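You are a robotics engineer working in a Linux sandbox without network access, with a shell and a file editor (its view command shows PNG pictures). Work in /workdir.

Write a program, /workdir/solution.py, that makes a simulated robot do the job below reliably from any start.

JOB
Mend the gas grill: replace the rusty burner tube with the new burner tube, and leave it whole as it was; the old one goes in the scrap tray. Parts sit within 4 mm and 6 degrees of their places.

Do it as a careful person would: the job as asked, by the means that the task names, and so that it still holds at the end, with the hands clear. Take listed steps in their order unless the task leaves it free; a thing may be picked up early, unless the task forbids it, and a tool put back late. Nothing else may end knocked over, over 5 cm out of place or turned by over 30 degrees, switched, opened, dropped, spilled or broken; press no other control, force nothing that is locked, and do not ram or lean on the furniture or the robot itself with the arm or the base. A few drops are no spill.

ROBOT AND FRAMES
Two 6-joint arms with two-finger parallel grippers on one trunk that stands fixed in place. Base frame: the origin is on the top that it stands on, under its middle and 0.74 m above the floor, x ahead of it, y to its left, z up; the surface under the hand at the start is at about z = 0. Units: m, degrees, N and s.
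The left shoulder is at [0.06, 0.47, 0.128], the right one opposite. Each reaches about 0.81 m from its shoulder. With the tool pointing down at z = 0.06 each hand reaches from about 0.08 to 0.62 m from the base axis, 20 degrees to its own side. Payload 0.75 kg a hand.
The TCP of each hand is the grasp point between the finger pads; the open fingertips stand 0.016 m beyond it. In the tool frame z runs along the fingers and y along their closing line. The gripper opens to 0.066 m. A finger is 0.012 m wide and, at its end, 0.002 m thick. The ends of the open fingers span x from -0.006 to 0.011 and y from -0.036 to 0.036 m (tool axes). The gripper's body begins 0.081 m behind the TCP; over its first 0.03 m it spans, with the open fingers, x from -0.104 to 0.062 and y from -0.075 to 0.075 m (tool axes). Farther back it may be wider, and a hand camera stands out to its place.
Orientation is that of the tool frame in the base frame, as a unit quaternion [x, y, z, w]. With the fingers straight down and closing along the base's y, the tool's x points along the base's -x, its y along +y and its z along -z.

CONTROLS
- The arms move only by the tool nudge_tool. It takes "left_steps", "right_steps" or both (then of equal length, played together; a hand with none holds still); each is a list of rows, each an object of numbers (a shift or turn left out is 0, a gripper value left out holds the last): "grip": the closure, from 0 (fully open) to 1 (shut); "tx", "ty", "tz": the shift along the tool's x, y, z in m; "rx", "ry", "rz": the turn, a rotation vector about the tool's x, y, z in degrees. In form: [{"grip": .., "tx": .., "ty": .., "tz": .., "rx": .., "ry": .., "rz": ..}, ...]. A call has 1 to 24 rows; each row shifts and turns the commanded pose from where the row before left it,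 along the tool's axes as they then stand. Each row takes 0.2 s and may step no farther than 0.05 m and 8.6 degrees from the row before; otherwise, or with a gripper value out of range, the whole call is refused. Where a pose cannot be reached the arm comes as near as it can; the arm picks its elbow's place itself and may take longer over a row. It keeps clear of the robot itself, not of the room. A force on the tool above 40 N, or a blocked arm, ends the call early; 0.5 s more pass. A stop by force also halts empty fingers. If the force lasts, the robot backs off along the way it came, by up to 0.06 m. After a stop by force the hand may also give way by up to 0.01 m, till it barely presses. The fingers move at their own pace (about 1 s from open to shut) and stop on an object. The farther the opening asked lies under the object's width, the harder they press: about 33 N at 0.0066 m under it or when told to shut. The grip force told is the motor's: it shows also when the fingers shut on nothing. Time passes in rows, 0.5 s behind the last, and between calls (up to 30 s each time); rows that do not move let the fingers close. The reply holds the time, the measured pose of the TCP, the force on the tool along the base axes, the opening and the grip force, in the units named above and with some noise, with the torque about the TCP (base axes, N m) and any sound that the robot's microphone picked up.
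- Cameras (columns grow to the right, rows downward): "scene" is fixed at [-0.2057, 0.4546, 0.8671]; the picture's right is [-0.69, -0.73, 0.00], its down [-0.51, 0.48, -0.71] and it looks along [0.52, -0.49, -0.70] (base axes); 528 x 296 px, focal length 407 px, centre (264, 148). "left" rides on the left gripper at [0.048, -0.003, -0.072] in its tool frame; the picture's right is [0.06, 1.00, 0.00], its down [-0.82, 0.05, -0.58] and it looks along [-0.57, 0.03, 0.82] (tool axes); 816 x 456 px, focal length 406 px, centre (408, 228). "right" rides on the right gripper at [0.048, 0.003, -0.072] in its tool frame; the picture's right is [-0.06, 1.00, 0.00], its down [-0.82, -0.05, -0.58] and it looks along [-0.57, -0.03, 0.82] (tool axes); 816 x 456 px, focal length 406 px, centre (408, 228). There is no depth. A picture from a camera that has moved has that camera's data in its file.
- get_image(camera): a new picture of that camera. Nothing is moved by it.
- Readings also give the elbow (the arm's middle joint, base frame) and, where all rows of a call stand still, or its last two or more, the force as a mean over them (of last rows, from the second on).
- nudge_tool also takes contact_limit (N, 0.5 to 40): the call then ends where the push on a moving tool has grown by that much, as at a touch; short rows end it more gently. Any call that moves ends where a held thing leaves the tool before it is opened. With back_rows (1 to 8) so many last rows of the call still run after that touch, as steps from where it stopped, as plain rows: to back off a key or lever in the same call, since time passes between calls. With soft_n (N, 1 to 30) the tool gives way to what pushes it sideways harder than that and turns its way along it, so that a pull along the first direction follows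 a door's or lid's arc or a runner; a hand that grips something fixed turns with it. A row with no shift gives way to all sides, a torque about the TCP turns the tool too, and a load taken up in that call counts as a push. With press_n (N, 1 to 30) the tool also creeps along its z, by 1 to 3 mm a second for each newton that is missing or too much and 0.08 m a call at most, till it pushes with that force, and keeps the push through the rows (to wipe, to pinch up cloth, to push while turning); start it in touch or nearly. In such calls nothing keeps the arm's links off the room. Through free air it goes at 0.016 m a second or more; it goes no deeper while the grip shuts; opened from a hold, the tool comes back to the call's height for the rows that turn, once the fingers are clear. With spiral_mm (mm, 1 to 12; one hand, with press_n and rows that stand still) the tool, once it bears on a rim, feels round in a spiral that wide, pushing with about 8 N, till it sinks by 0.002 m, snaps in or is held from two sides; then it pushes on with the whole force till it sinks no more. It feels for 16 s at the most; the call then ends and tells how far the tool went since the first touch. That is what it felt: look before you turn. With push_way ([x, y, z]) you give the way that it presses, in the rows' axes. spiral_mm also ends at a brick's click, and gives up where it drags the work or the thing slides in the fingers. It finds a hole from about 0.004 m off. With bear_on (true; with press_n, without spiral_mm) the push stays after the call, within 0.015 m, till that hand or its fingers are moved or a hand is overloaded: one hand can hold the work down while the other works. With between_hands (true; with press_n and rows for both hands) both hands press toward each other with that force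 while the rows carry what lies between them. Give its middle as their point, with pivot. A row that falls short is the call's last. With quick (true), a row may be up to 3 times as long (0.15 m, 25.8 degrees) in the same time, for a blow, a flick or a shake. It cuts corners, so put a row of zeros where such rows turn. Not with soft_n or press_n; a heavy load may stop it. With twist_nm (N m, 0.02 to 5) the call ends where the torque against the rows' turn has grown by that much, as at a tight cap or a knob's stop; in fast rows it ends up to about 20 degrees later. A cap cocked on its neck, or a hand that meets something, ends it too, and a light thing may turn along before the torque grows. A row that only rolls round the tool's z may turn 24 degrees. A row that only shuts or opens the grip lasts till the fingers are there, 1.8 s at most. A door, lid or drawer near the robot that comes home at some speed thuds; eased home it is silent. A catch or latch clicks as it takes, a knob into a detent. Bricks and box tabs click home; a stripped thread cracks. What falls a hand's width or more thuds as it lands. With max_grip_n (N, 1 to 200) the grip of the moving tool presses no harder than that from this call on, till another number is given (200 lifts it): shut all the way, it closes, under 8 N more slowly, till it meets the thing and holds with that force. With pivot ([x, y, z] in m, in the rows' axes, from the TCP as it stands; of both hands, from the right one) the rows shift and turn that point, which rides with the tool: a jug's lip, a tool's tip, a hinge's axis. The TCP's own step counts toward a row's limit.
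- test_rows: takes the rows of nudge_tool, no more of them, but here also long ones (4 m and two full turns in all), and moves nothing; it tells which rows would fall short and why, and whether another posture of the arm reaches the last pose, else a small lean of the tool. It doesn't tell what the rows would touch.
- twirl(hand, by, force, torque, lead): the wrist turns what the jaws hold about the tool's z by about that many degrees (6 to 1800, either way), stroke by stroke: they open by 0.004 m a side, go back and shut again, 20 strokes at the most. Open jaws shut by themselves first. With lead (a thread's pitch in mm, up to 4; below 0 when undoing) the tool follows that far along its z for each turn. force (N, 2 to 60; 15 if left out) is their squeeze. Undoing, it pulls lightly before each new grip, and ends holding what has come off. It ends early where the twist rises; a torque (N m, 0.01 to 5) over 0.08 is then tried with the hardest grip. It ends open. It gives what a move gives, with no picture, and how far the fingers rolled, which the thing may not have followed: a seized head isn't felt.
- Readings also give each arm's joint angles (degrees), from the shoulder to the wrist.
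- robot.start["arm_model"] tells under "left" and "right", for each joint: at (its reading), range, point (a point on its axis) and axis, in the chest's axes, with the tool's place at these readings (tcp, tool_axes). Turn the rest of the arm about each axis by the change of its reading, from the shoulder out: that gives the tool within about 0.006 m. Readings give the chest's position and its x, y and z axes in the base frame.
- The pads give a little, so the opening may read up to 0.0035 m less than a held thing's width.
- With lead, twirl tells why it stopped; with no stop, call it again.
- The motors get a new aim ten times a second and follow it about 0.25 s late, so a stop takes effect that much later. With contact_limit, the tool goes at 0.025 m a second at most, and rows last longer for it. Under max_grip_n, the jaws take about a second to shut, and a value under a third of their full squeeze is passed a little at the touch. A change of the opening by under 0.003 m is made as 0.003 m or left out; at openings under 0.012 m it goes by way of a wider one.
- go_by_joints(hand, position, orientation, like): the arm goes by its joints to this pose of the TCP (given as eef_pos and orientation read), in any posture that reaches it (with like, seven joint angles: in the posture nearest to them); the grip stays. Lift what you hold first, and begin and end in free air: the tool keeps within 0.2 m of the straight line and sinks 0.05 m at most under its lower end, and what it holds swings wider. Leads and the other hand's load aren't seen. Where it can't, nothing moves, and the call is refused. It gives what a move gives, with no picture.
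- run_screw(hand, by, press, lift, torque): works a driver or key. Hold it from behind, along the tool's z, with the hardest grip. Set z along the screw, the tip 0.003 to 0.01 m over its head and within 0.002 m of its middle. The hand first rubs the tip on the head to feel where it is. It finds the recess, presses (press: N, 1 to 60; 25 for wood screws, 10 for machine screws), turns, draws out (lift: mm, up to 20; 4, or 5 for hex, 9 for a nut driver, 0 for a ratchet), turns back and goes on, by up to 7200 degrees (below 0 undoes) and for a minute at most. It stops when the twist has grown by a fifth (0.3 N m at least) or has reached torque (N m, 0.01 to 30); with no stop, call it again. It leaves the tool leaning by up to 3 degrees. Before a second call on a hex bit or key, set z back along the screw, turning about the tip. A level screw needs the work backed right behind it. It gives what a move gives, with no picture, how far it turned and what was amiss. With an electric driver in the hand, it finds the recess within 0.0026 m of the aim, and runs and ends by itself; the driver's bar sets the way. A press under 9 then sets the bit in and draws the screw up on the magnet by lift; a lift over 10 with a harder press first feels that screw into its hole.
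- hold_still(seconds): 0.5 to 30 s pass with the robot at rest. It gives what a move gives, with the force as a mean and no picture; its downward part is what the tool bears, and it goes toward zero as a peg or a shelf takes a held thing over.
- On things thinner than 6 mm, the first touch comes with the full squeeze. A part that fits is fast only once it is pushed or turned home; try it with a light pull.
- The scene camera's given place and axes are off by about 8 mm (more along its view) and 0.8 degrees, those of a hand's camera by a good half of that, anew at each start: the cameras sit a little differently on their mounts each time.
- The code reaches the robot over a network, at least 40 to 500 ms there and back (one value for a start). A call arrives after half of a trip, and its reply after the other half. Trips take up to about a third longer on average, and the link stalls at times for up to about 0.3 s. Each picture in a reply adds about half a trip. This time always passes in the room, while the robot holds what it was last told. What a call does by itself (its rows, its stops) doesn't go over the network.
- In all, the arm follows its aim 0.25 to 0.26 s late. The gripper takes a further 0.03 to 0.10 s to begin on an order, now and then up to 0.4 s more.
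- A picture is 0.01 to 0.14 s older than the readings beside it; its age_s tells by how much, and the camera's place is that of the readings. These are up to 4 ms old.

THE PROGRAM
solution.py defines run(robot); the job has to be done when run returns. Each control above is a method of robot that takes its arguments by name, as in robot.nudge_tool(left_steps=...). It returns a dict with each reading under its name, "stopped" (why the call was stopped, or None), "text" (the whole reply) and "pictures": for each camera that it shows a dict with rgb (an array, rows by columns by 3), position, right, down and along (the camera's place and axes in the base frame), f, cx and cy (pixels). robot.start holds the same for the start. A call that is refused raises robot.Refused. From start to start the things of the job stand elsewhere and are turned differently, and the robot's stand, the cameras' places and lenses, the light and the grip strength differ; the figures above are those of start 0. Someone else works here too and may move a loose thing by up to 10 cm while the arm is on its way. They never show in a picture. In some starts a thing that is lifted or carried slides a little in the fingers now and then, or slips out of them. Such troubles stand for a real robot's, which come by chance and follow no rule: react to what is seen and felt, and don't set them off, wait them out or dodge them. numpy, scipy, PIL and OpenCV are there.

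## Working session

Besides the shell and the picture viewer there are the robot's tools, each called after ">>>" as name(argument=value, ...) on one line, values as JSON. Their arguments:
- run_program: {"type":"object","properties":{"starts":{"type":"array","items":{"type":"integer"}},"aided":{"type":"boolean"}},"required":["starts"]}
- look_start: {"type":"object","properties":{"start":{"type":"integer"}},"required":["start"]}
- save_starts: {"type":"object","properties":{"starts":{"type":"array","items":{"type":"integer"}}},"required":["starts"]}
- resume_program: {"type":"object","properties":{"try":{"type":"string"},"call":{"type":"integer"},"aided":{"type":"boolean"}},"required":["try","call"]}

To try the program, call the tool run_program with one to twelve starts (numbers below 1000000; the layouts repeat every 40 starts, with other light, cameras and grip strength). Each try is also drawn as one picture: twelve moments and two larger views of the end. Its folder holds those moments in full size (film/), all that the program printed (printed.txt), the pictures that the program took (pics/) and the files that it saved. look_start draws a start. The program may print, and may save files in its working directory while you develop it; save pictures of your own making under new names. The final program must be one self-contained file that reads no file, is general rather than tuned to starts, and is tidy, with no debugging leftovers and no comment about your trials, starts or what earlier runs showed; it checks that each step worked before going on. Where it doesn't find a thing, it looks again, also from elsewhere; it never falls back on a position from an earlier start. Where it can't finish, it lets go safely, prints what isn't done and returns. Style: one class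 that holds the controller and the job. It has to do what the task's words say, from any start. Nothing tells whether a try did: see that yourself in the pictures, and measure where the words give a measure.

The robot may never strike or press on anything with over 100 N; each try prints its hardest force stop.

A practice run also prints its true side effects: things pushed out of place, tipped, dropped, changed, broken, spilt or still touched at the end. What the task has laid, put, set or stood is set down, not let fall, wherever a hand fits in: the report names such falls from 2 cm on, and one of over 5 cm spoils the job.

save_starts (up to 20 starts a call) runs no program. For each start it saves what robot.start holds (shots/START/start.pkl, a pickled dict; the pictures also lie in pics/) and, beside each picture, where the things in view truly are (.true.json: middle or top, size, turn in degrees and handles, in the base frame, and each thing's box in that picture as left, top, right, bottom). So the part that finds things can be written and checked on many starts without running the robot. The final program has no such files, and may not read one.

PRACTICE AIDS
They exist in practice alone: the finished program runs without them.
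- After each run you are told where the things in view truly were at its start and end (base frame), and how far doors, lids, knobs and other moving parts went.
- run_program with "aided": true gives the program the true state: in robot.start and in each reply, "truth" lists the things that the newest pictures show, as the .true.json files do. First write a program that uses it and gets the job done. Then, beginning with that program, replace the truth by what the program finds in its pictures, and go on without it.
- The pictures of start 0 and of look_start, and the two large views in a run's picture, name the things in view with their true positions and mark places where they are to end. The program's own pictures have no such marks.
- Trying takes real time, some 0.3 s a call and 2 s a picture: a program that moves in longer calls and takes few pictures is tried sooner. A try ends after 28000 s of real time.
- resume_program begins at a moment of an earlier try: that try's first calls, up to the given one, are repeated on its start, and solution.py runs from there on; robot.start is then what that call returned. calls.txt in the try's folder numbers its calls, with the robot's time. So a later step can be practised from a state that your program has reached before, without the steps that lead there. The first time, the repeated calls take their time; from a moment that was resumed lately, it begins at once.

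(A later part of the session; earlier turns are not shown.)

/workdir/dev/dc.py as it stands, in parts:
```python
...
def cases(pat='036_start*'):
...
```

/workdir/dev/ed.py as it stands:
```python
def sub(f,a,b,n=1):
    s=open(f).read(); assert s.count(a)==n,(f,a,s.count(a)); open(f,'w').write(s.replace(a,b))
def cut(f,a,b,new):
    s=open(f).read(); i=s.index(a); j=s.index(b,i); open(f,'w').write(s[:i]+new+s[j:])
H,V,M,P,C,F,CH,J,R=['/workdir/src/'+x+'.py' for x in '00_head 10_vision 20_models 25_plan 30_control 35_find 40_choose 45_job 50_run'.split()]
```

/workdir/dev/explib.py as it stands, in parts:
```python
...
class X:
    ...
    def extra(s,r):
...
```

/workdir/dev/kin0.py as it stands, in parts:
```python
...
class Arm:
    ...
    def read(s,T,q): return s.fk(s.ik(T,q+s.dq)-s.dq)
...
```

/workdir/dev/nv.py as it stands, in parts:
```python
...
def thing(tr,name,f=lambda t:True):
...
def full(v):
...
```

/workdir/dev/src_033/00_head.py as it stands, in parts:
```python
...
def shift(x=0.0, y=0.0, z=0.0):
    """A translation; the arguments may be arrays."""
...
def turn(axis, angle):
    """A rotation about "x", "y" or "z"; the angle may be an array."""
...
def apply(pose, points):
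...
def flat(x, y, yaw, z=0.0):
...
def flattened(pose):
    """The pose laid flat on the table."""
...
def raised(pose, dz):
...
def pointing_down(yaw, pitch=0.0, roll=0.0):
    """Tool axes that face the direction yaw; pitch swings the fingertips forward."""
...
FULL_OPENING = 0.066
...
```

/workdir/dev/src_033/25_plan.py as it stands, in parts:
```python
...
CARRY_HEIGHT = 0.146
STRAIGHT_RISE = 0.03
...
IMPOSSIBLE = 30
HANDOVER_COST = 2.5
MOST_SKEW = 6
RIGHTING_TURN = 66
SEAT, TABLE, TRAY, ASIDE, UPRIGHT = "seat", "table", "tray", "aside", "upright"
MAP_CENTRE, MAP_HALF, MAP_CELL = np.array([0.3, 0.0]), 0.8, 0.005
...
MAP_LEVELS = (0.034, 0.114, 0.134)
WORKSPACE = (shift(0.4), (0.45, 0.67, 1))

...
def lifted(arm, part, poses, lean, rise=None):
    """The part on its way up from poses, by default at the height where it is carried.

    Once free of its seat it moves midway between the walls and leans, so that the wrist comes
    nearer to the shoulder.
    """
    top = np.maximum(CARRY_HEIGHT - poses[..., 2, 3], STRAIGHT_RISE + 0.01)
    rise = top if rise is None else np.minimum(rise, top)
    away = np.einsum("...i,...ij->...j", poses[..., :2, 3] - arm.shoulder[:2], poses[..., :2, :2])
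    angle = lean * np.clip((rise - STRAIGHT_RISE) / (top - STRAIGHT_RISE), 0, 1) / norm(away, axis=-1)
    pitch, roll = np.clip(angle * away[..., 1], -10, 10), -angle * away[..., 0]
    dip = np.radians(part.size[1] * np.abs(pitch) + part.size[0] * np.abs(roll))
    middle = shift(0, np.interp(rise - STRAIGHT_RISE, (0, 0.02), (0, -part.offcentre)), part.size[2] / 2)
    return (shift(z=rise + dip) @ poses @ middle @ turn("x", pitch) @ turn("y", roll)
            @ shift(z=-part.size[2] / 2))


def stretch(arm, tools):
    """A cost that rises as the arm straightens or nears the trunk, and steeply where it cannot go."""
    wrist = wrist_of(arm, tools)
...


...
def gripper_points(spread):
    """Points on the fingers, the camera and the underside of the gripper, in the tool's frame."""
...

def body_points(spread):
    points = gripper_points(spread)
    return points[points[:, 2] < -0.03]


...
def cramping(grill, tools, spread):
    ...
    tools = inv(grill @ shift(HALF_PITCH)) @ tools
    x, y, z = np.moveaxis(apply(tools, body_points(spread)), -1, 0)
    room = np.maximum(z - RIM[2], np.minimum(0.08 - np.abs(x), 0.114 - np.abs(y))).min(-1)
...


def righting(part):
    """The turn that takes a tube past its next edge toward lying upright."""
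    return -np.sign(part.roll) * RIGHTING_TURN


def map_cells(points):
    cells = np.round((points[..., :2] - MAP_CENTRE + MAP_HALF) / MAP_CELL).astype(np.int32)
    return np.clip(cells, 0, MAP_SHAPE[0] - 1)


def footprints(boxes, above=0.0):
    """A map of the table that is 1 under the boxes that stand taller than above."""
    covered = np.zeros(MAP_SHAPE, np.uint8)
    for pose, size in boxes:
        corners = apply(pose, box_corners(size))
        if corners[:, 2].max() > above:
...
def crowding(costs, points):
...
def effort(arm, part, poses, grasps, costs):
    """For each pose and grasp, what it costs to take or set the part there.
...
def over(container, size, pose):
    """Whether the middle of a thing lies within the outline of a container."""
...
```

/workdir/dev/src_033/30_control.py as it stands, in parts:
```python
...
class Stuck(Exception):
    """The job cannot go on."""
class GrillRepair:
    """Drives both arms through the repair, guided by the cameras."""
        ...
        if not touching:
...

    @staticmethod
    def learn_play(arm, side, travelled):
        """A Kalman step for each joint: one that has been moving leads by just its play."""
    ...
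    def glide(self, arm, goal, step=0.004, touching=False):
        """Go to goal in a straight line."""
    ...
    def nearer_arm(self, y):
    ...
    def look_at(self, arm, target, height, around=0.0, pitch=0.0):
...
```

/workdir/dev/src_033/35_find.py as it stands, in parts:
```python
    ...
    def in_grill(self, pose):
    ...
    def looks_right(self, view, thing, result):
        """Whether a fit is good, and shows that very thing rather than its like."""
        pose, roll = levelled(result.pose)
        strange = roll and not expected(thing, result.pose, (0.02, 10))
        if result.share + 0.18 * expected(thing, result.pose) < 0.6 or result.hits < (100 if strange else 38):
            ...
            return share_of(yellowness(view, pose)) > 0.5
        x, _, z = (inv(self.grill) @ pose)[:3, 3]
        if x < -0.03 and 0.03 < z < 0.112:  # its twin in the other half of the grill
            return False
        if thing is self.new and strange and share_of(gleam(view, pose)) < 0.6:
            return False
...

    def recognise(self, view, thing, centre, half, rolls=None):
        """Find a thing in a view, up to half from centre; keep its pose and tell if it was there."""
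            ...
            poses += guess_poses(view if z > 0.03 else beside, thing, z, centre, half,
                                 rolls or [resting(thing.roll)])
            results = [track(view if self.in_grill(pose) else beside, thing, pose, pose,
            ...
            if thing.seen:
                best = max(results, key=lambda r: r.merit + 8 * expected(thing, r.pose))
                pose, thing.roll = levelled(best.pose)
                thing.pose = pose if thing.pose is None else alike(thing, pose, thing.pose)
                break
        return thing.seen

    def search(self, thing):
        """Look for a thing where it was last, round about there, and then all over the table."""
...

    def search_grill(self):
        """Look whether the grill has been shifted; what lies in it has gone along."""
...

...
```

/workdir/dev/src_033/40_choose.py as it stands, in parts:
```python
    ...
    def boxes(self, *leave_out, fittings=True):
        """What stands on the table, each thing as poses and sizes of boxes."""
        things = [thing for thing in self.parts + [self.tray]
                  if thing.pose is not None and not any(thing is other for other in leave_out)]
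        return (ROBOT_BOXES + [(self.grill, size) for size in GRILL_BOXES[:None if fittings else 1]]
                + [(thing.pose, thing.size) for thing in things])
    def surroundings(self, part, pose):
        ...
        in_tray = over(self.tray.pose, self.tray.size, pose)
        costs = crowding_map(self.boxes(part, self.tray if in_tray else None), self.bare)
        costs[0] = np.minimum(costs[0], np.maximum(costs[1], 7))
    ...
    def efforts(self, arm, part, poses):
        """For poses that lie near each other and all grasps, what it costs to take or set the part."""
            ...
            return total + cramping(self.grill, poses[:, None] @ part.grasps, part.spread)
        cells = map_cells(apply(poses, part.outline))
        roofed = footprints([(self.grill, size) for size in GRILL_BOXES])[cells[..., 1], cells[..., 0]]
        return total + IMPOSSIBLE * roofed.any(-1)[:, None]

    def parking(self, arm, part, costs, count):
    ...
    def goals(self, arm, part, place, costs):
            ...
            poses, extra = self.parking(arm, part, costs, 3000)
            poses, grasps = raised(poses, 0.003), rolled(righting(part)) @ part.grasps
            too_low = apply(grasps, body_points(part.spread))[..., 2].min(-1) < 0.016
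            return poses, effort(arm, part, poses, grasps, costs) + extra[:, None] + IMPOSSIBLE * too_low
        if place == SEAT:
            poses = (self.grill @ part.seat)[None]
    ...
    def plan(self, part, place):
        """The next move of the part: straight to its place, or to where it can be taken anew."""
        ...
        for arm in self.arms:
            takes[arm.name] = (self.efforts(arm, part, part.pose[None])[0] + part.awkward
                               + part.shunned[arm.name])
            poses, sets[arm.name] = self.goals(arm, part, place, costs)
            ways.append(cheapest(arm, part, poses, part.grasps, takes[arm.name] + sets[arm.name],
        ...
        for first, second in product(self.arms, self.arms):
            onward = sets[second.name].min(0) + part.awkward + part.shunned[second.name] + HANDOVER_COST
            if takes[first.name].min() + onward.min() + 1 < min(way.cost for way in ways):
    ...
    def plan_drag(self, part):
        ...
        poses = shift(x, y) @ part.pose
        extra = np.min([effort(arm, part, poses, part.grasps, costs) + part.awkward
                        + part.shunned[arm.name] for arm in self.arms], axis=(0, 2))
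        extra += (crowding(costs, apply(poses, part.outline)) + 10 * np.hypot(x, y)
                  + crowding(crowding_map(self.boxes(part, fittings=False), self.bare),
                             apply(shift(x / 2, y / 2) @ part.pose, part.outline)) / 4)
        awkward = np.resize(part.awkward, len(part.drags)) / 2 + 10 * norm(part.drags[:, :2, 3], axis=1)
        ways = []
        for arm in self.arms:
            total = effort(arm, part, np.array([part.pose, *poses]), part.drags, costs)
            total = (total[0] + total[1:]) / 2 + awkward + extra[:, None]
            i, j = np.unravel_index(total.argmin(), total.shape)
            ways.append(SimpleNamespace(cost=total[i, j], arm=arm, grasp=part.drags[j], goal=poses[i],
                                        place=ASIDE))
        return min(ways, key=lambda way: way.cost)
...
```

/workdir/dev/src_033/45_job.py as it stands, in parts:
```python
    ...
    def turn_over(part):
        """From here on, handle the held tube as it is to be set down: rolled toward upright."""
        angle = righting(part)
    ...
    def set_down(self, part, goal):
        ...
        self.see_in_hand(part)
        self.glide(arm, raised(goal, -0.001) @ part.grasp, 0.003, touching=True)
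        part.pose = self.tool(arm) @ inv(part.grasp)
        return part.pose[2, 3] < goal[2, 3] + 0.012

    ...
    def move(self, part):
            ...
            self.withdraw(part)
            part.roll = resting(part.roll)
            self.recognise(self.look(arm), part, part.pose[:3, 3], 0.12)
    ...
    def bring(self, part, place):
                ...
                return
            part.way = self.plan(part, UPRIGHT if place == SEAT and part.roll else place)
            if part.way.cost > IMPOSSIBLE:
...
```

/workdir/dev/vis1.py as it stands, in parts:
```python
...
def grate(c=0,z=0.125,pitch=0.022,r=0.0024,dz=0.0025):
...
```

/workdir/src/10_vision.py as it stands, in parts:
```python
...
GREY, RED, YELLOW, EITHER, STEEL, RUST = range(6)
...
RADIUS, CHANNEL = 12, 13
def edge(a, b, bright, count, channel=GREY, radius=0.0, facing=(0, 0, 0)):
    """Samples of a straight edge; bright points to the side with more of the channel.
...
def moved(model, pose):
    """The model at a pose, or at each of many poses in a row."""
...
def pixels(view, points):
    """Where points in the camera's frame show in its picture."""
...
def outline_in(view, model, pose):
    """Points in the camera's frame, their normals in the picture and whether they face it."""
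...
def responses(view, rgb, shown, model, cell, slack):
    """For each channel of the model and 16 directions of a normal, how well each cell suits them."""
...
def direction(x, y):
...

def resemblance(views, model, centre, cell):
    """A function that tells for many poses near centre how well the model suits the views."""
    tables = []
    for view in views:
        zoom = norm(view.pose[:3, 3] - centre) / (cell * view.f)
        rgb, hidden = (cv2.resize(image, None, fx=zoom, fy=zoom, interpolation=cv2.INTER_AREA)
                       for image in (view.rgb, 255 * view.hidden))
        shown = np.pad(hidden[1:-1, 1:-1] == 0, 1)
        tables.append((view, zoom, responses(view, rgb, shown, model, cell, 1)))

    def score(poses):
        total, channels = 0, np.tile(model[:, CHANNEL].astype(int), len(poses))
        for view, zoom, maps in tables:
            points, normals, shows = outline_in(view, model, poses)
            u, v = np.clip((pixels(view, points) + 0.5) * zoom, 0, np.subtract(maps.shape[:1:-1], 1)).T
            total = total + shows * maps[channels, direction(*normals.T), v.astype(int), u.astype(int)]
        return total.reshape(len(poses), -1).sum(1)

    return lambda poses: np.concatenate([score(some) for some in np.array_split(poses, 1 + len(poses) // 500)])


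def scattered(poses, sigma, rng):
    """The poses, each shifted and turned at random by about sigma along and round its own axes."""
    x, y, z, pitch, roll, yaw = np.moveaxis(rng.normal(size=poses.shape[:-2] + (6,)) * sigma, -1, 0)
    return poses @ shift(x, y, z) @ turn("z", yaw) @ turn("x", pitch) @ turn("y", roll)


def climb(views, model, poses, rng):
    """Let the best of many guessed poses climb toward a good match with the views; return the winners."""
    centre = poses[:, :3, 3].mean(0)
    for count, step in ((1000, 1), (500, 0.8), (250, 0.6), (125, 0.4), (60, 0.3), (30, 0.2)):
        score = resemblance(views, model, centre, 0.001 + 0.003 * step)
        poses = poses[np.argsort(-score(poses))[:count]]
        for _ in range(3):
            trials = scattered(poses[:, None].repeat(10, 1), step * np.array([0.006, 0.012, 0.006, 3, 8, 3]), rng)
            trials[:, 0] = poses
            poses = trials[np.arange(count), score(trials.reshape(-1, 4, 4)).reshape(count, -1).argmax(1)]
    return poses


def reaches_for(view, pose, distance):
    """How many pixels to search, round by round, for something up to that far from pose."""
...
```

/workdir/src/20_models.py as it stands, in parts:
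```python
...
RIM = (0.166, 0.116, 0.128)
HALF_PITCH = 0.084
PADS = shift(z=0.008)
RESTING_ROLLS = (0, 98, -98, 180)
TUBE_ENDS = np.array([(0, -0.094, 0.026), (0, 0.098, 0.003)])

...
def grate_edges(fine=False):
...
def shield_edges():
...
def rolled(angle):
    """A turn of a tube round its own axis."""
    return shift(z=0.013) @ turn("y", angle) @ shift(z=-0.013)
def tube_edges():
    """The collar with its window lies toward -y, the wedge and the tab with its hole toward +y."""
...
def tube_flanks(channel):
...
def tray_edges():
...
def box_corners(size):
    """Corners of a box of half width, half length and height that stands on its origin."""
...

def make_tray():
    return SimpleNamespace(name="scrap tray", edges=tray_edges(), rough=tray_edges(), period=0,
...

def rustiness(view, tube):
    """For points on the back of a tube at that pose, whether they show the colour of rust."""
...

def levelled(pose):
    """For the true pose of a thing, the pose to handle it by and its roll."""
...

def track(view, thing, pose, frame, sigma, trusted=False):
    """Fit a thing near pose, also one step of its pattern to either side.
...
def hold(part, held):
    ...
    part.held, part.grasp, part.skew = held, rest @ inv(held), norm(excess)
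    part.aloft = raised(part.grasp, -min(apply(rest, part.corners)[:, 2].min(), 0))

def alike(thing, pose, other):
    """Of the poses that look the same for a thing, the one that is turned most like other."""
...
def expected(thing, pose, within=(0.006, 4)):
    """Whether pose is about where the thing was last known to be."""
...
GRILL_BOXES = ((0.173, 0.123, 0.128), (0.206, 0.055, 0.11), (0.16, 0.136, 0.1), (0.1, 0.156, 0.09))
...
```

View /workdir/dev/a.png

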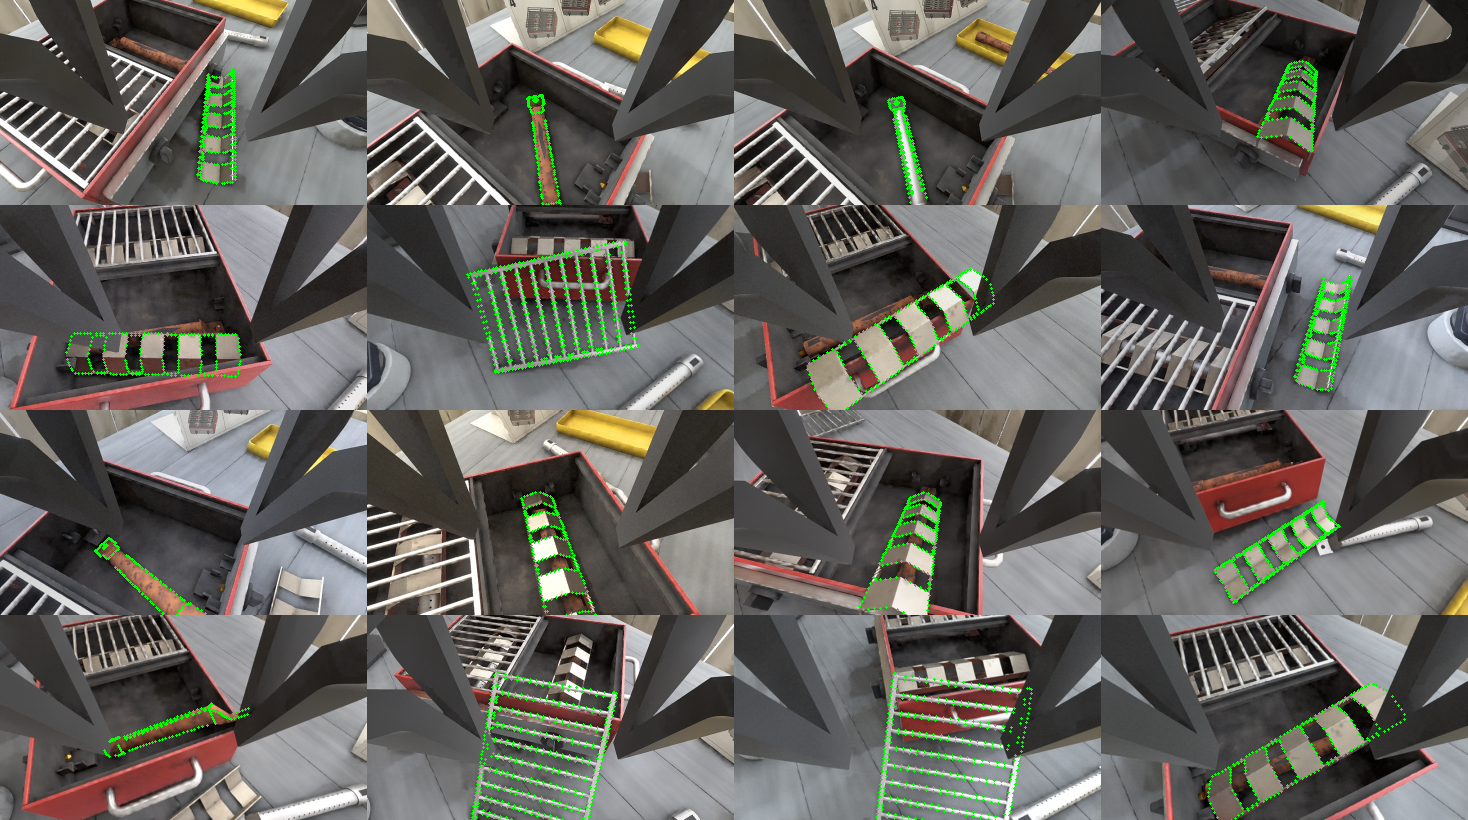

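```bash
cd /workdir; python - <<'E'
exec(open('/workdir/dev/ed.py').read())
# ---- vision
cut(V,'def resemblance(','def reaches_for(','''def resemblance(views, model, centre, cell):
    """A function that tells for many poses near centre how well the model suits the views."""
    tables = []
    for view in views:
        zoom = norm(view.pose[:3, 3] - centre) / (cell * view.f)
        rgb, hidden = (cv2.resize(image, None, fx=zoom, fy=zoom, interpolation=cv2.INTER_AREA)
                       for image in (view.rgb, 255 * view.hidden))
        tables.append((view, zoom, responses(view, rgb, np.pad(hidden[1:-1, 1:-1] == 0, 1), model, cell, 1)))

    def score(poses):
        total, channels = 0, np.tile(model[:, CHANNEL].astype(int), len(poses))
        for view, zoom, maps in tables:
            points, normals, shows = outline_in(view, model, poses)
            u, v = np.clip((pixels(view, points) + 0.5) * zoom, 0, np.subtract(maps.shape[:1:-1], 1)).T
            total = total + shows * maps[channels, direction(*normals.T), v.astype(int), u.astype(int)]
        return total.reshape(len(poses), -1).sum(1)

    return lambda poses: np.hstack([score(some) for some in np.array_split(poses, 1 + len(poses) // 500)])


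def scattered(poses, sigma, rng):
    """The poses, each shifted and turned at random by about sigma along and round its own axes."""
    x, y, z, pitch, roll, yaw = np.moveaxis(rng.normal(size=poses.shape[:-2] + (6,)) * sigma, -1, 0)
    return poses @ shift(x, y, z) @ turn("z", yaw) @ turn("x", pitch) @ turn("y", roll)


def climb(views, model, poses, allowed, rng):
    """Let the best of many poses climb, by allowed steps, toward a match; return the winners."""
    centre, stride = poses[:, :3, 3].mean(0), np.array([0.006, 0.012, 0.006, 3, 8, 3])
    poses = poses[allowed(poses)]
    for count, step in ((1000, 1), (500, 0.8), (250, 0.6), (125, 0.4), (60, 0.3), (20, 0.2)):
        score = resemblance(views, model, centre, 0.001 + 0.003 * step)
        poses = poses[np.argsort(-score(poses))[:count]]
        for _ in range(3):
            trials = scattered(poses[:, None].repeat(10, 1), step * stride, rng)
            trials[:, 0] = poses
            scores = score(trials.reshape(-1, 4, 4)).reshape(-1, 10) - 1000 * ~allowed(trials)
            poses = trials[np.arange(len(poses)), scores.argmax(1)]
    return poses


''')
# ---- models
sub(M,'RESTING_ROLLS = (0, 98, -98, 180)\n','')
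sub(M,'"""A turn of a tube round its own axis."""','"""A turn of a tube or the shield round its own length."""')
cut(M,'def make_tray():','def rustiness(','''def make_grip(spread, width, grasps, seats=True):
    """A manner of holding a part: the fingers come opened to spread and close on width.

    Each grasp is a pose of the TCP in the part's frame and its cost; seats tells whether the
    grip is exact enough to put the part into the grill.
    """
    grasps, awkward = (np.array(column) for column in zip(*grasps))
    return dict(spread=spread, width=width, grasps=grasps, awkward=awkward, seats=seats)


def bar_grip(depth):
    """Round three bars of the grate, with the fingertips that far past them."""
    return make_grip(0.058, 0.048, [
        (shift(0, y, 0.0155) @ pointing_down(facing, pitch, roll) @ shift(z=depth - 0.016 - abs(roll) / 2500),
         (pitch / 30) ** 2 + (roll / 8) ** 2 + 70 * abs(y))
        for facing, pitch, roll, y in product((0, 180), (0, 8, 16, 24), (-5, 0, 5), (-0.022, 0, 0.022))])


def rail_grip():
    """Across the shield, on both of its rails."""
    return make_grip(FULL_OPENING, 0.0556, [
        (shift(0, y, 0.008) @ pointing_down(facing, pitch) @ shift(z=-0.012), (pitch / 35) ** 2 + 25 * abs(y))
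        for facing, pitch, y in product((90, -90), (0, 7, 14, 21), (-0.012, 0, 0.012))])


def plate_grip():
    """Through two windows of the shield, on the plate between them; this needs no room at its sides."""
    return make_grip(0.04, 0.028, [
        (shift(z=0.024) @ pointing_down(facing, pitch, roll) @ shift(-0.003, 0, -0.009),
         5 + (pitch / 45) ** 2 + (roll / 8) ** 2)
        for facing, pitch, roll in product((0, 180), range(-50, 51, 10), (-8, 0, 8))], seats=False)


def eave_grip(roll):
    """Round the upper rail and the slope beside it, of a shield that has rolled over."""
    side = -np.sign(np.sin(np.radians(roll)))
    eave = rolled(roll) @ shift(0.0281 * side, 0, 0.012) @ turn("y", 116.6 * side) @ shift(0.0058 * side)
    return make_grip(0.022, 0.0105, [
        (eave @ shift(z=-0.009) @ pointing_down(facing, pitch) @ inv(PADS), (pitch / 35) ** 2)
        for facing, pitch in product((90, -90), (-12, 0, 12, 24))], seats=False)


def tube_grip():
    leans = [(0, 0), (0, 4), (0, 8), (0, 16), (0, 24), (0, 32), (0, 38), (7, 0), (7, 5), (7, 11), (7, 16),
             (7, 24), (14, 0), (14, 3), (15, 8), (15, 16), (15, 32), (18, 0), (28, 0), (28, 7), (28, 16)]
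    return make_grip(0.03, 0.0205, [
        (shift(0, y, 0.013) @ pointing_down(facing, pitch, signed) @ shift(z=-(roll / 480) ** 2) @ inv(PADS),
         (pitch / 35) ** 2 + (roll / 12) ** 2 + 60 * abs(y))
        for (pitch, roll), facing, y in product(leans, (90, -90), (-0.008, 0, 0.008))
        for signed in sorted({-roll, roll})])


def make_tray():
    return SimpleNamespace(name="scrap tray", edges=tray_edges(), rough=tray_edges(), period=0, tips=180,
                           size=(0.06, 0.14, 0.028), turns=(0, 180), rests=(0,), pose=None, roll=0,
                           seen=False)


def make_part(grip, **facts):
    """A part of the grill.

    seat is its pose in the grill, and up to entry above that it can touch what guides it there.
    Where something could catch it on the way up, it halts at the heights of stages.
    Its pattern repeats along y with period. rough is the model that is scanned for, solids are
    boxes that hide what lies behind the part. Between two looks it may move in the fingers by
    about creep; the hand makes up for a turn of up to leeway round each of its axes. To drag the
    part, a grasp may be shifted by one of its handles. A part that has rolled by more than tips
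    keeps a level pose, and roll is how far it is turned from that; rests are the rolls at which
    it lies still.
    """
    part = SimpleNamespace(**grip, **facts, pose=None, roll=0, seen=False, held=None, untouched=True,
                           failures=[])
    part.corners = box_corners(part.size)
    part.rough = facts.get("rough", part.edges[::2])
    part.solids = facts.get("solids", [part.corners])
    part.outline = np.array(list(product((-1, 0, 1), np.linspace(-1, 1, 9), [0]))) * part.size
    return part


def make_grate():
    solids = ([box_corners((0.08, 0.0025, 0.005)) + (0, k * 0.022, 0.013) for k in range(-5, 6)]
              + [box_corners((0.003, 0.114, 0.006)) + (s * 0.077, 0, 0.012) for s in (-1, 1)])
    return make_part(bar_grip(0.012), name="grate", edges=grate_edges(fine=True), rough=grate_edges()[::2],
                     size=(0.08, 0.114, 0.018), solids=solids, tips=180, rests=(0,),
                     seat=shift(HALF_PITCH, 0, 0.107), entry=0.021, offcentre=0, stages=(),
                     period=0.022, turns=(0, 180), rolls=(-5, 0, 5),
                     creep=(0.0002, 0.001, 0.0015, 1.5, 1.5, 1), leeway=(6, 4, 10),
                     handles=list(product((-0.045, 0, 0.045), (-0.066, 0, 0.066))))


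def make_shield():
    return make_part(rail_grip(), name="heat shield", edges=shield_edges(), size=(0.028, 0.113, 0.026),
                     tips=65, rests=(0, 153, -153),
                     seat=shift(HALF_PITCH, 0, 0.075), entry=0.016, offcentre=0, stages=(),
                     period=0.0492, turns=(0, 180), rolls=(-6, 0, 6),
                     creep=(0.001, 0.0015, 0.0015, 1.5, 2, 1), leeway=(6, 3, 10),
                     handles=list(product([0], 0.0492 * np.arange(-2, 3))))


def make_tube(name, colour):
    rough = np.vstack([edge((0, -0.107, 0.015), (0, 0.107, 0.015), (1, 0, 0), 40, colour),
                       tube_flanks(GREY if colour == STEEL else EITHER)])
    return make_part(tube_grip(), name=name, edges=tube_edges(), rough=rough, size=(0.014, 0.11, 0.026),
                     tips=45, rests=(0, 98, -98, 180),
                     seat=shift(HALF_PITCH, 0.004, 0.046), entry=0.024, offcentre=0.004, stages=(0.01, 0.03),
                     period=0.008, turns=(0,), rolls=range(-45, 46, 15),
                     creep=(0.001, 0.0015, 0.0015, 1.5, 2, 1), leeway=(6, 1.5, 10),
                     handles=list(product([0], (-0.06, -0.03, 0, 0.03, 0.055))))


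''')
cut(M,'def levelled(pose):','def track(','''def possible(grill, part, poses):
    """Whether the part could lie at poses: not in the table, the grill's base or its closed half."""
    x, y, z = np.moveaxis(apply(inv(grill) @ poses, part.outline + (0, 0, part.size[2] / 2)), -1, 0)
    within = (np.abs(x) < RIM[0] - 0.005) & (np.abs(y) < RIM[1] - 0.005)
    return (z < np.where(within, np.where(x < -0.04, 0.12, 0.034), -0.004)).mean(-1) < 0.2


def guess_tumbled(views, grill, part, near):
    """Poses, at any height and slope, at which a part that fell from near may show in all the views."""
    rng, middle = np.random.default_rng(0), shift(z=part.size[2] / 2)
    poses = scattered(shift(z=rng.uniform(0.01, 0.135, 80000)) @ flattened(near),
                      (0.045, 0.045, 0, 15, 24, 22), rng) @ turn("y", rng.choice(part.rests, 80000))
    model = part.rough
    if len(part.turns) == 1:
        model = np.vstack([model[::3], part.edges[38:][part.edges[38:, CHANNEL] == EITHER][::8]])
    model = moved(model[np.linspace(0, len(model) - 1, 48).astype(int)], inv(middle))
    poses = climb(views, model, poses, lambda p: possible(grill, part, p @ inv(middle)), rng) @ inv(middle)
    return [*poses, *(poses @ rolled(180) if len(part.rests) > 1 else ())]


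def roll_of(pose):
    return np.degrees(np.arctan2(-pose[..., 2, 0], pose[..., 2, 2]))


def levelled(thing, pose):
    """For the true pose of a thing, the pose to handle it by and its roll."""
    roll = (roll_of(pose) + 135) % 360 - 135
    return (pose, 0) if abs(roll_of(pose)) <= thing.tips else (pose @ rolled(-roll), roll)


def note_pose(thing, pose):
    """Keep the true pose at which a thing has been seen."""
    if thing.pose is not None:
        pose = alike(thing, pose, thing.pose @ rolled(thing.roll))
    thing.pose, thing.roll = levelled(thing, pose)


def resting(thing):
    """The roll to which a thing tips when it is let go on a level top."""
    return min(thing.rests, key=lambda rest: abs((rest - thing.roll + 180) % 360 - 180))


def sag(part, turned):
    """How far the part reaches below its level pose when it is turned from that."""
    return max(-apply(turned, part.corners)[:, 2].min(), 0)


''')
sub(M,'part.aloft = raised(part.grasp, -min(apply(rest, part.corners)[:, 2].min(), 0))','part.aloft = raised(part.grasp, sag(part, rest @ rolled(part.roll)))')
# ---- planning
sub(P,'RIGHTING_TURN = 66\n','')
cut(P,'    Once free of its seat','def stretch(','''    Once free of its seat it is brought level, moves midway between the walls and leans, so that
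    the wrist comes nearer to the shoulder.
    """
    top = np.maximum(CARRY_HEIGHT - poses[..., 2, 3], STRAIGHT_RISE + 0.01)
    rise = top if rise is None else np.minimum(rise, top)
    free = np.clip((rise - STRAIGHT_RISE) / (top - STRAIGHT_RISE), 0, 1)
    slope = np.degrees(np.arcsin(poses[..., 2, 1]))
    poses = poses @ turn("y", -free * roll_of(poses)) @ turn("x", -free * slope)
    away = np.einsum("...i,...ij->...j", poses[..., :2, 3] - arm.shoulder[:2], poses[..., :2, :2])
    angle = lean * free / norm(away, axis=-1)
    pitch, roll = np.clip(angle * away[..., 1], -10, 10), -angle * away[..., 0]
    dip = np.radians(part.size[1] * np.abs(pitch) + part.size[0] * np.abs(roll))
    middle = shift(0, np.interp(rise - STRAIGHT_RISE, (0, 0.02), (0, -part.offcentre)), part.size[2] / 2)
    return (shift(z=rise + dip) @ poses @ middle @ turn("x", pitch) @ turn("y", roll)
            @ shift(z=-part.size[2] / 2))


''')
sub(P,'''def body_points(spread):
    points = gripper_points(spread)
    return points[points[:, 2] < -0.03]
''','''def body_points(spread, behind):
    points = gripper_points(spread)
    return points[points[:, 2] < -behind]
''')
sub(P,'apply(tools, body_points(spread))','apply(tools, body_points(spread, 0))')
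cut(P,'def righting(part):','def map_cells','''def righting(part):
    """The turn that takes a part past its next edge toward lying upright."""
    if len(part.turns) == 1:
        return -np.sign(part.roll) * 66
    roll = (part.roll + 180) % 360 - 180
    return np.sign(roll) * 55 - roll


def reluctance(part, arm):
    """For each grasp, how awkward it is; it is dearer for an arm that has failed with its like."""
    return part.awkward + sum(2.0 * ((part.grasps * grasp)[:, :3, :3].sum((1, 2)) > 2.97)
                              for failed, grasp in part.failures if failed is arm)


''')
# ---- finding
sub(F,'''        pose, roll = levelled(result.pose)
        strange''','''        pose, roll = levelled(thing, result.pose)
        strange''')
sub(F,'''        x, _, z = (inv(self.grill) @ pose)[:3, 3]
        if x < -0.03 and 0.03 < z < 0.112:  # its twin in the other half of the grill
            return False
''','''        if not possible(self.grill, thing, result.pose):
            return False
''')
sub(F,'rolls or [resting(thing.roll)])','rolls or [resting(thing)])')
sub(F,'''                best = max(results, key=lambda r: r.merit + 8 * expected(thing, r.pose))
                pose, thing.roll = levelled(best.pose)
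                thing.pose = pose if thing.pose is None else alike(thing, pose, thing.pose)
                break
        return thing.seen
''','''                note_pose(thing, max(results, key=lambda r: r.merit + 8 * expected(thing, r.pose)).pose)
                break
        return thing.seen

    def locate(self, views, part, poses):
        """Keep the one of the poses that suits all the views best; tell if two of them bear it out."""
        fits = [[track(view, part, pose, pose, (0.002, 0.003, 0.002, 1.5, 3, 1.5)) for view in views]
                for pose in poses]
        for results in sorted(fits, key=lambda results: -sum(r.merit for r in results)):
            results = [r for view, r in zip(views, results) if self.looks_right(view, part, r)]
            part.seen = len(results) > 1
            if part.seen:
                note_pose(part, max(results, key=lambda r: r.merit).pose)
                break
        return part.seen
''')
cut(F,'    def search(self, thing):','    def search_grill','''    def search_round(self, thing):
        """Look from three sides where a thing was last; a part may have tumbled into any pose."""
        last, views, poses = thing.pose @ rolled(thing.roll), [], []
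        target = np.r_[last[:2, 3], 0.1 * self.in_grill(last)]
        for around in (0, 55, -55):
            views.append(self.look_at(self.nearer_arm(target[1]), target, 0.24, around))
            if (thing is self.tray or not around) and self.recognise(views[-1], thing, target, 0.2, thing.rests):
                if thing is self.tray or expected(thing, last, (0.02, 10)):
                    return True
                poses.append(thing.pose @ rolled(thing.roll))
                note_pose(thing, last)
        return thing is not self.tray and self.locate(
            views, thing, poses + guess_tumbled(views, self.grill, thing, last))

    def search(self, thing):
        """Look for a thing round where it was last, and then all over the table."""
        if thing.pose is not None and self.search_round(thing):
            return
        rolls = None if thing.pose is None else thing.rests
        for y, x in product((-0.15, -0.4, 0.15, 0.4), (0.4, 0.2)):
            target = np.array([x, y, 0.1 * self.in_grill(shift(x, y))])
            if self.recognise(self.look_at(self.nearer_arm(y), target, 0.24), thing, target, 0.2, rolls):
                return
        raise Stuck(f"the {thing.name} is nowhere to be seen")

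''')
# ---- choosing
sub(CH,'''        cells = map_cells(apply(poses, part.outline))
        roofed = footprints([(self.grill, size) for size in GRILL_BOXES])[cells[..., 1], cells[..., 0]]
        return total + IMPOSSIBLE * roofed.any(-1)[:, None]
''','''        outlines = apply(poses, part.outline)
        cells = map_cells(outlines)
        covered = footprints([(self.grill, size) for size in GRILL_BOXES])[cells[..., 1], cells[..., 0]]
        return total + IMPOSSIBLE * (covered.any(-1) & (poses[:, 2, 3] < 0.03))[:, None]

    def takes(self, arm, part):
        """For each grasp, what it costs to take the part where it lies."""
        return self.efforts(arm, part, part.pose[None])[0] + reluctance(part, arm)
''')
sub(CH,'''        outlines = apply(poses, part.outline)
        cells = map_cells(outlines)
''','''        cells = map_cells(apply(poses, part.outline))
''')
cut(CH,'''            poses, grasps = raised(poses, 0.003)''','''        if place == SEAT:''','''            grasps = raised(rolled(righting(part)) @ part.grasps, sag(part, rolled(part.roll + righting(part))))
            too_low = apply(grasps, body_points(part.spread, 0.03))[..., 2].min(-1) < 0.014
            wrists = crowding(costs, apply(poses[:, None] @ grasps, WRIST_POINTS))
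            return poses, effort(arm, part, poses, grasps, costs) + extra[:, None] + wrists + IMPOSSIBLE * too_low
''')
sub(P,'WORKSPACE = ','WRIST_POINTS = np.array(list(product((-0.04, 0.04), (-0.04, 0.04), (-0.13, -0.2))))\nWORKSPACE = ')
sub(CH,'''            takes[arm.name] = (self.efforts(arm, part, part.pose[None])[0] + part.awkward
                               + part.shunned[arm.name])
''','''            takes[arm.name] = self.takes(arm, part)
''')
sub(CH,'part.awkward + part.shunned[second.name] + HANDOVER_COST','reluctance(part, second) + HANDOVER_COST')
sub(CH,'''        extra = np.min([effort(arm, part, poses, part.grasps, costs) + part.awkward
                        + part.shunned[arm.name] for arm in self.arms], axis=(0, 2))
''','''        extra = np.min([effort(arm, part, poses, part.grasps, costs) + reluctance(part, arm)
                        for arm in self.arms], axis=(0, 2))
''')
sub(CH,'''        awkward = np.resize(part.awkward, len(part.drags)) / 2 + 10 * norm(part.drags[:, :2, 3], axis=1)
''','''        drags = np.array([shift(*handle) @ grasp for handle in part.handles for grasp in part.grasps])
        awkward = (np.resize(part.awkward, len(drags)) / 2 + 10 * norm(drags[:, :2, 3], axis=1)
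                   + IMPOSSIBLE * (np.abs(drags[:, 1, 3]) > 0.105))
''')
sub(CH,'np.array([part.pose, *poses]), part.drags, costs)','np.array([part.pose, *poses]), drags, costs)')
sub(CH,'''arm=arm, grasp=part.drags[j], goal=poses[i],
                                        place=ASIDE))''','''arm=arm, grasp=drags[j], goal=poses[i],
                                        place=ASIDE))''')
s=open(CH).read(); i=s.index('    @staticmethod\n    def shun')
open(CH,'w').write(s[:i]+'''    def choose(self, part, place):
        """Pick the grip that suits how the part lies, and plan its next move toward the place."""
        def ease(grip):
            trial = SimpleNamespace(**{**vars(part), **grip})
            return min(self.takes(arm, trial).min() for arm in self.arms)

        if part is self.grate:
            on_twin = self.in_grill(part.pose) and (inv(self.grill) @ part.pose)[0, 3] < 0.03
            vars(part).update(bar_grip(0.006 if on_twin else 0.012))
        if part is self.shield:
            vars(part).update(eave_grip(part.roll) if part.roll else min(rail_grip(), plate_grip(), key=ease))
        if part.roll and (place == SEAT or part is self.shield):
            return self.plan(part, UPRIGHT)
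        return self.plan(part, place if part.seats else TABLE)

    @staticmethod
    def shun(part):
        part.failures.append((part.way.arm, part.way.grasp))

''')
sub(CH,'''        things = [thing for thing in self.parts + [self.tray]
                  if thing.pose is not None and not any(thing is other for other in leave_out)]
''','''        names = [thing.name for thing in leave_out]
        things = [thing for thing in self.parts + [self.tray]
                  if thing.pose is not None and thing.name not in names]
''')
sub(CH,'self.boxes(part, self.tray if in_tray else None)','self.boxes(part, self.tray if in_tray else part)')
# ---- job
sub(J,'"""From here on, handle the held tube as','"""From here on, handle the held part as')
sub(J,'self.glide(arm, raised(goal, -0.001) @ part.grasp, 0.003, touching=True)','''lowest = raised(goal, sag(part, rolled(part.roll)) - 0.001)
        self.glide(arm, lowest @ part.grasp, 0.003, touching=True)''')
sub(J,'return part.pose[2, 3] < goal[2, 3] + 0.012','return part.pose[2, 3] < lowest[2, 3] + 0.013')
sub(J,'part.roll = resting(part.roll)','part.roll = resting(part)')
sub(J,'part.way = self.plan(part, UPRIGHT if place == SEAT and part.roll else place)','part.way = self.choose(part, place)')
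E
cd dev; cat > d2.py <<'E'
from dc import *
from p1 import gname
def job(c):
    x=GrillRepair.__new__(GrillRepair); st=c.st; x.grill=st['grill']; x.bare=st['bare']; x.arms=x.left,x.right=st['arms']
    x.grate,x.shield,x.old,x.new=x.parts=[make_grate(),make_shield(),make_tube('rusty tube',RUST),make_tube('new tube',STEEL)]
    x.tray=make_tray(); x.tray.pose=st['tray']
    for p in x.parts: p.pose=x.grill@p.seat
    x.new.pose=st['new']; p=[q for q in x.parts if q.name==c.part.name][0]
    if p is not x.grate: x.grate.pose=flat(0.45,0.55,90)
    return x,p
if __name__=='__main__':
  out={}
  for c in cases():
    if sys.argv[1:] and c.name not in sys.argv[1:]: continue
    t0=time.time(); x,p=job(c); V=[full(v) for v in c.views[::-1]]; it=iter(V); x.look_at=lambda *a,**k: next(it)
    p.pose=c.drop; ok=x.search_round(p); T=p.pose@rolled(p.roll); out[c.name]=(p.pose,p.roll)
    print(c.name,p.name,ok,'%.0fs'%(time.time()-t0),'err %.0f'%(1e3*norm((T@shift(z=p.size[2]/2))[:3,3]-c.centre)),'tilt %.0f/%.0f'%(np.degrees(np.arccos(T[2,2])),c.tilt),'roll %.0f'%p.roll,flush=True)
  if not sys.argv[1:]: pickle.dump(out,open('d2.pkl','wb'))
E
timeout 570 python d2.py
```

```text
122:23 grate True 19s err 3 tilt 4/5 roll 0
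122:38 heat shield True 26s err 3 tilt 152/153 roll 152
122:47 rusty tube True 36s err 2 tilt 1/0 roll 0
122:87 new tube True 36s err 2 tilt 1/0 roll 0
122:116 grate True 19s err 3 tilt 1/1 roll 0
124:23 grate True 18s err 6 tilt 1/1 roll 0
124:40 heat shield True 25s err 4 tilt 24/24 roll 0
126:23 grate True 19s err 3 tilt 0/0 roll 0
126:38 heat shield True 26s err 3 tilt 37/38 roll 0
128:23 grate True 22s err 3 tilt 47/46 roll 0
131:23 grate True 20s err 1 tilt 1/1 roll 0
131:38 heat shield True 25s err 2 tilt 25/25 roll 0
134:24 grate True 19s err 4 tilt 3/3 roll 0
134:39 heat shield True 25s err 3 tilt 156/153 roll 156
134:48 rusty tube True 45s err 5 tilt 153/153 roll 181
136:23 grate True 19s err 2 tilt 10/10 roll 0
136:39 heat shield True 24s err 3 tilt 17/17 roll 0
139:23 grate True 18s err 3 tilt 1/1 roll 0
139:38 heat shield True 25s err 2 tilt 24/24 roll 0
140:24 grate True 15s err 3 tilt 0/0 roll 0
140:39 heat shield True 25s err 4 tilt 155/160 roll 205
140:53 rusty tube True 47s err 6 tilt 91/51 roll -91
```

```bash
cd /workdir; ls; ls src dev; wc -l src/*.py; wc -l dev/final_033.py
```

```text
dev
pics
runs
shots
solution.py
src
start0
dev:
Ts005.pkl
a.png
an1.py
b.png
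b.sh
bench.pkl
bm.py
bm2.py
bm3.py
bodyb.pkl
c1.py
c2.py
crop.py
d1.py
d2.py
dc.py
devtail.py
dv.py
e1.py
e10.py
e2.py
e3.py
e4.py
e5.py
e6.py
e7.py
e8.py
e9.py
ed.py
explib.py
f1.py
f2.py
f3.py
f4.py
f5.py
f6.py
f7.py
f8.py
final_033.py
g1.py
g1v.py
g2.py
g3.py
gcases.pkl
kin0.py
l1.py
lm.py
m0.png
m12.png
m24.png
m36.png
mk.py
mont.py
nv.py
o0.txt
o1.txt
old.py
p1.py
p2.py
p3.py
p4.py
p5.py
p6.py
p7.py
r1.py
r2.py
r3.py
reach.py
s1.py
s2.py
s3.py
src_033
sv.py
t1.py
t10.py
t11.py
t12.py
t13.py
t2.py
t3.py
t4.py
t5.py
t6.py
t7.py
t8.py
t9.py
tab.py
tab.txt
tab2.py
top.py
tubep.pkl
vis0.py
vis1.py
w.sh
x1.py
x2.py
x3.py
x3a.py
x4.py
x5.py
z1.py
z2.py

src:
00_head.py
10_vision.py
20_models.py
25_plan.py
30_control.py
35_find.py
40_choose.py
45_job.py
50_run.py
  129 src/00_head.py
  310 src/10_vision.py
  416 src/20_models.py
  251 src/25_plan.py
  267 src/30_control.py
  141 src/35_find.py
  134 src/40_choose.py
  295 src/45_job.py
    9 src/50_run.py
 1952 total
1775 dev/final_033.py
```

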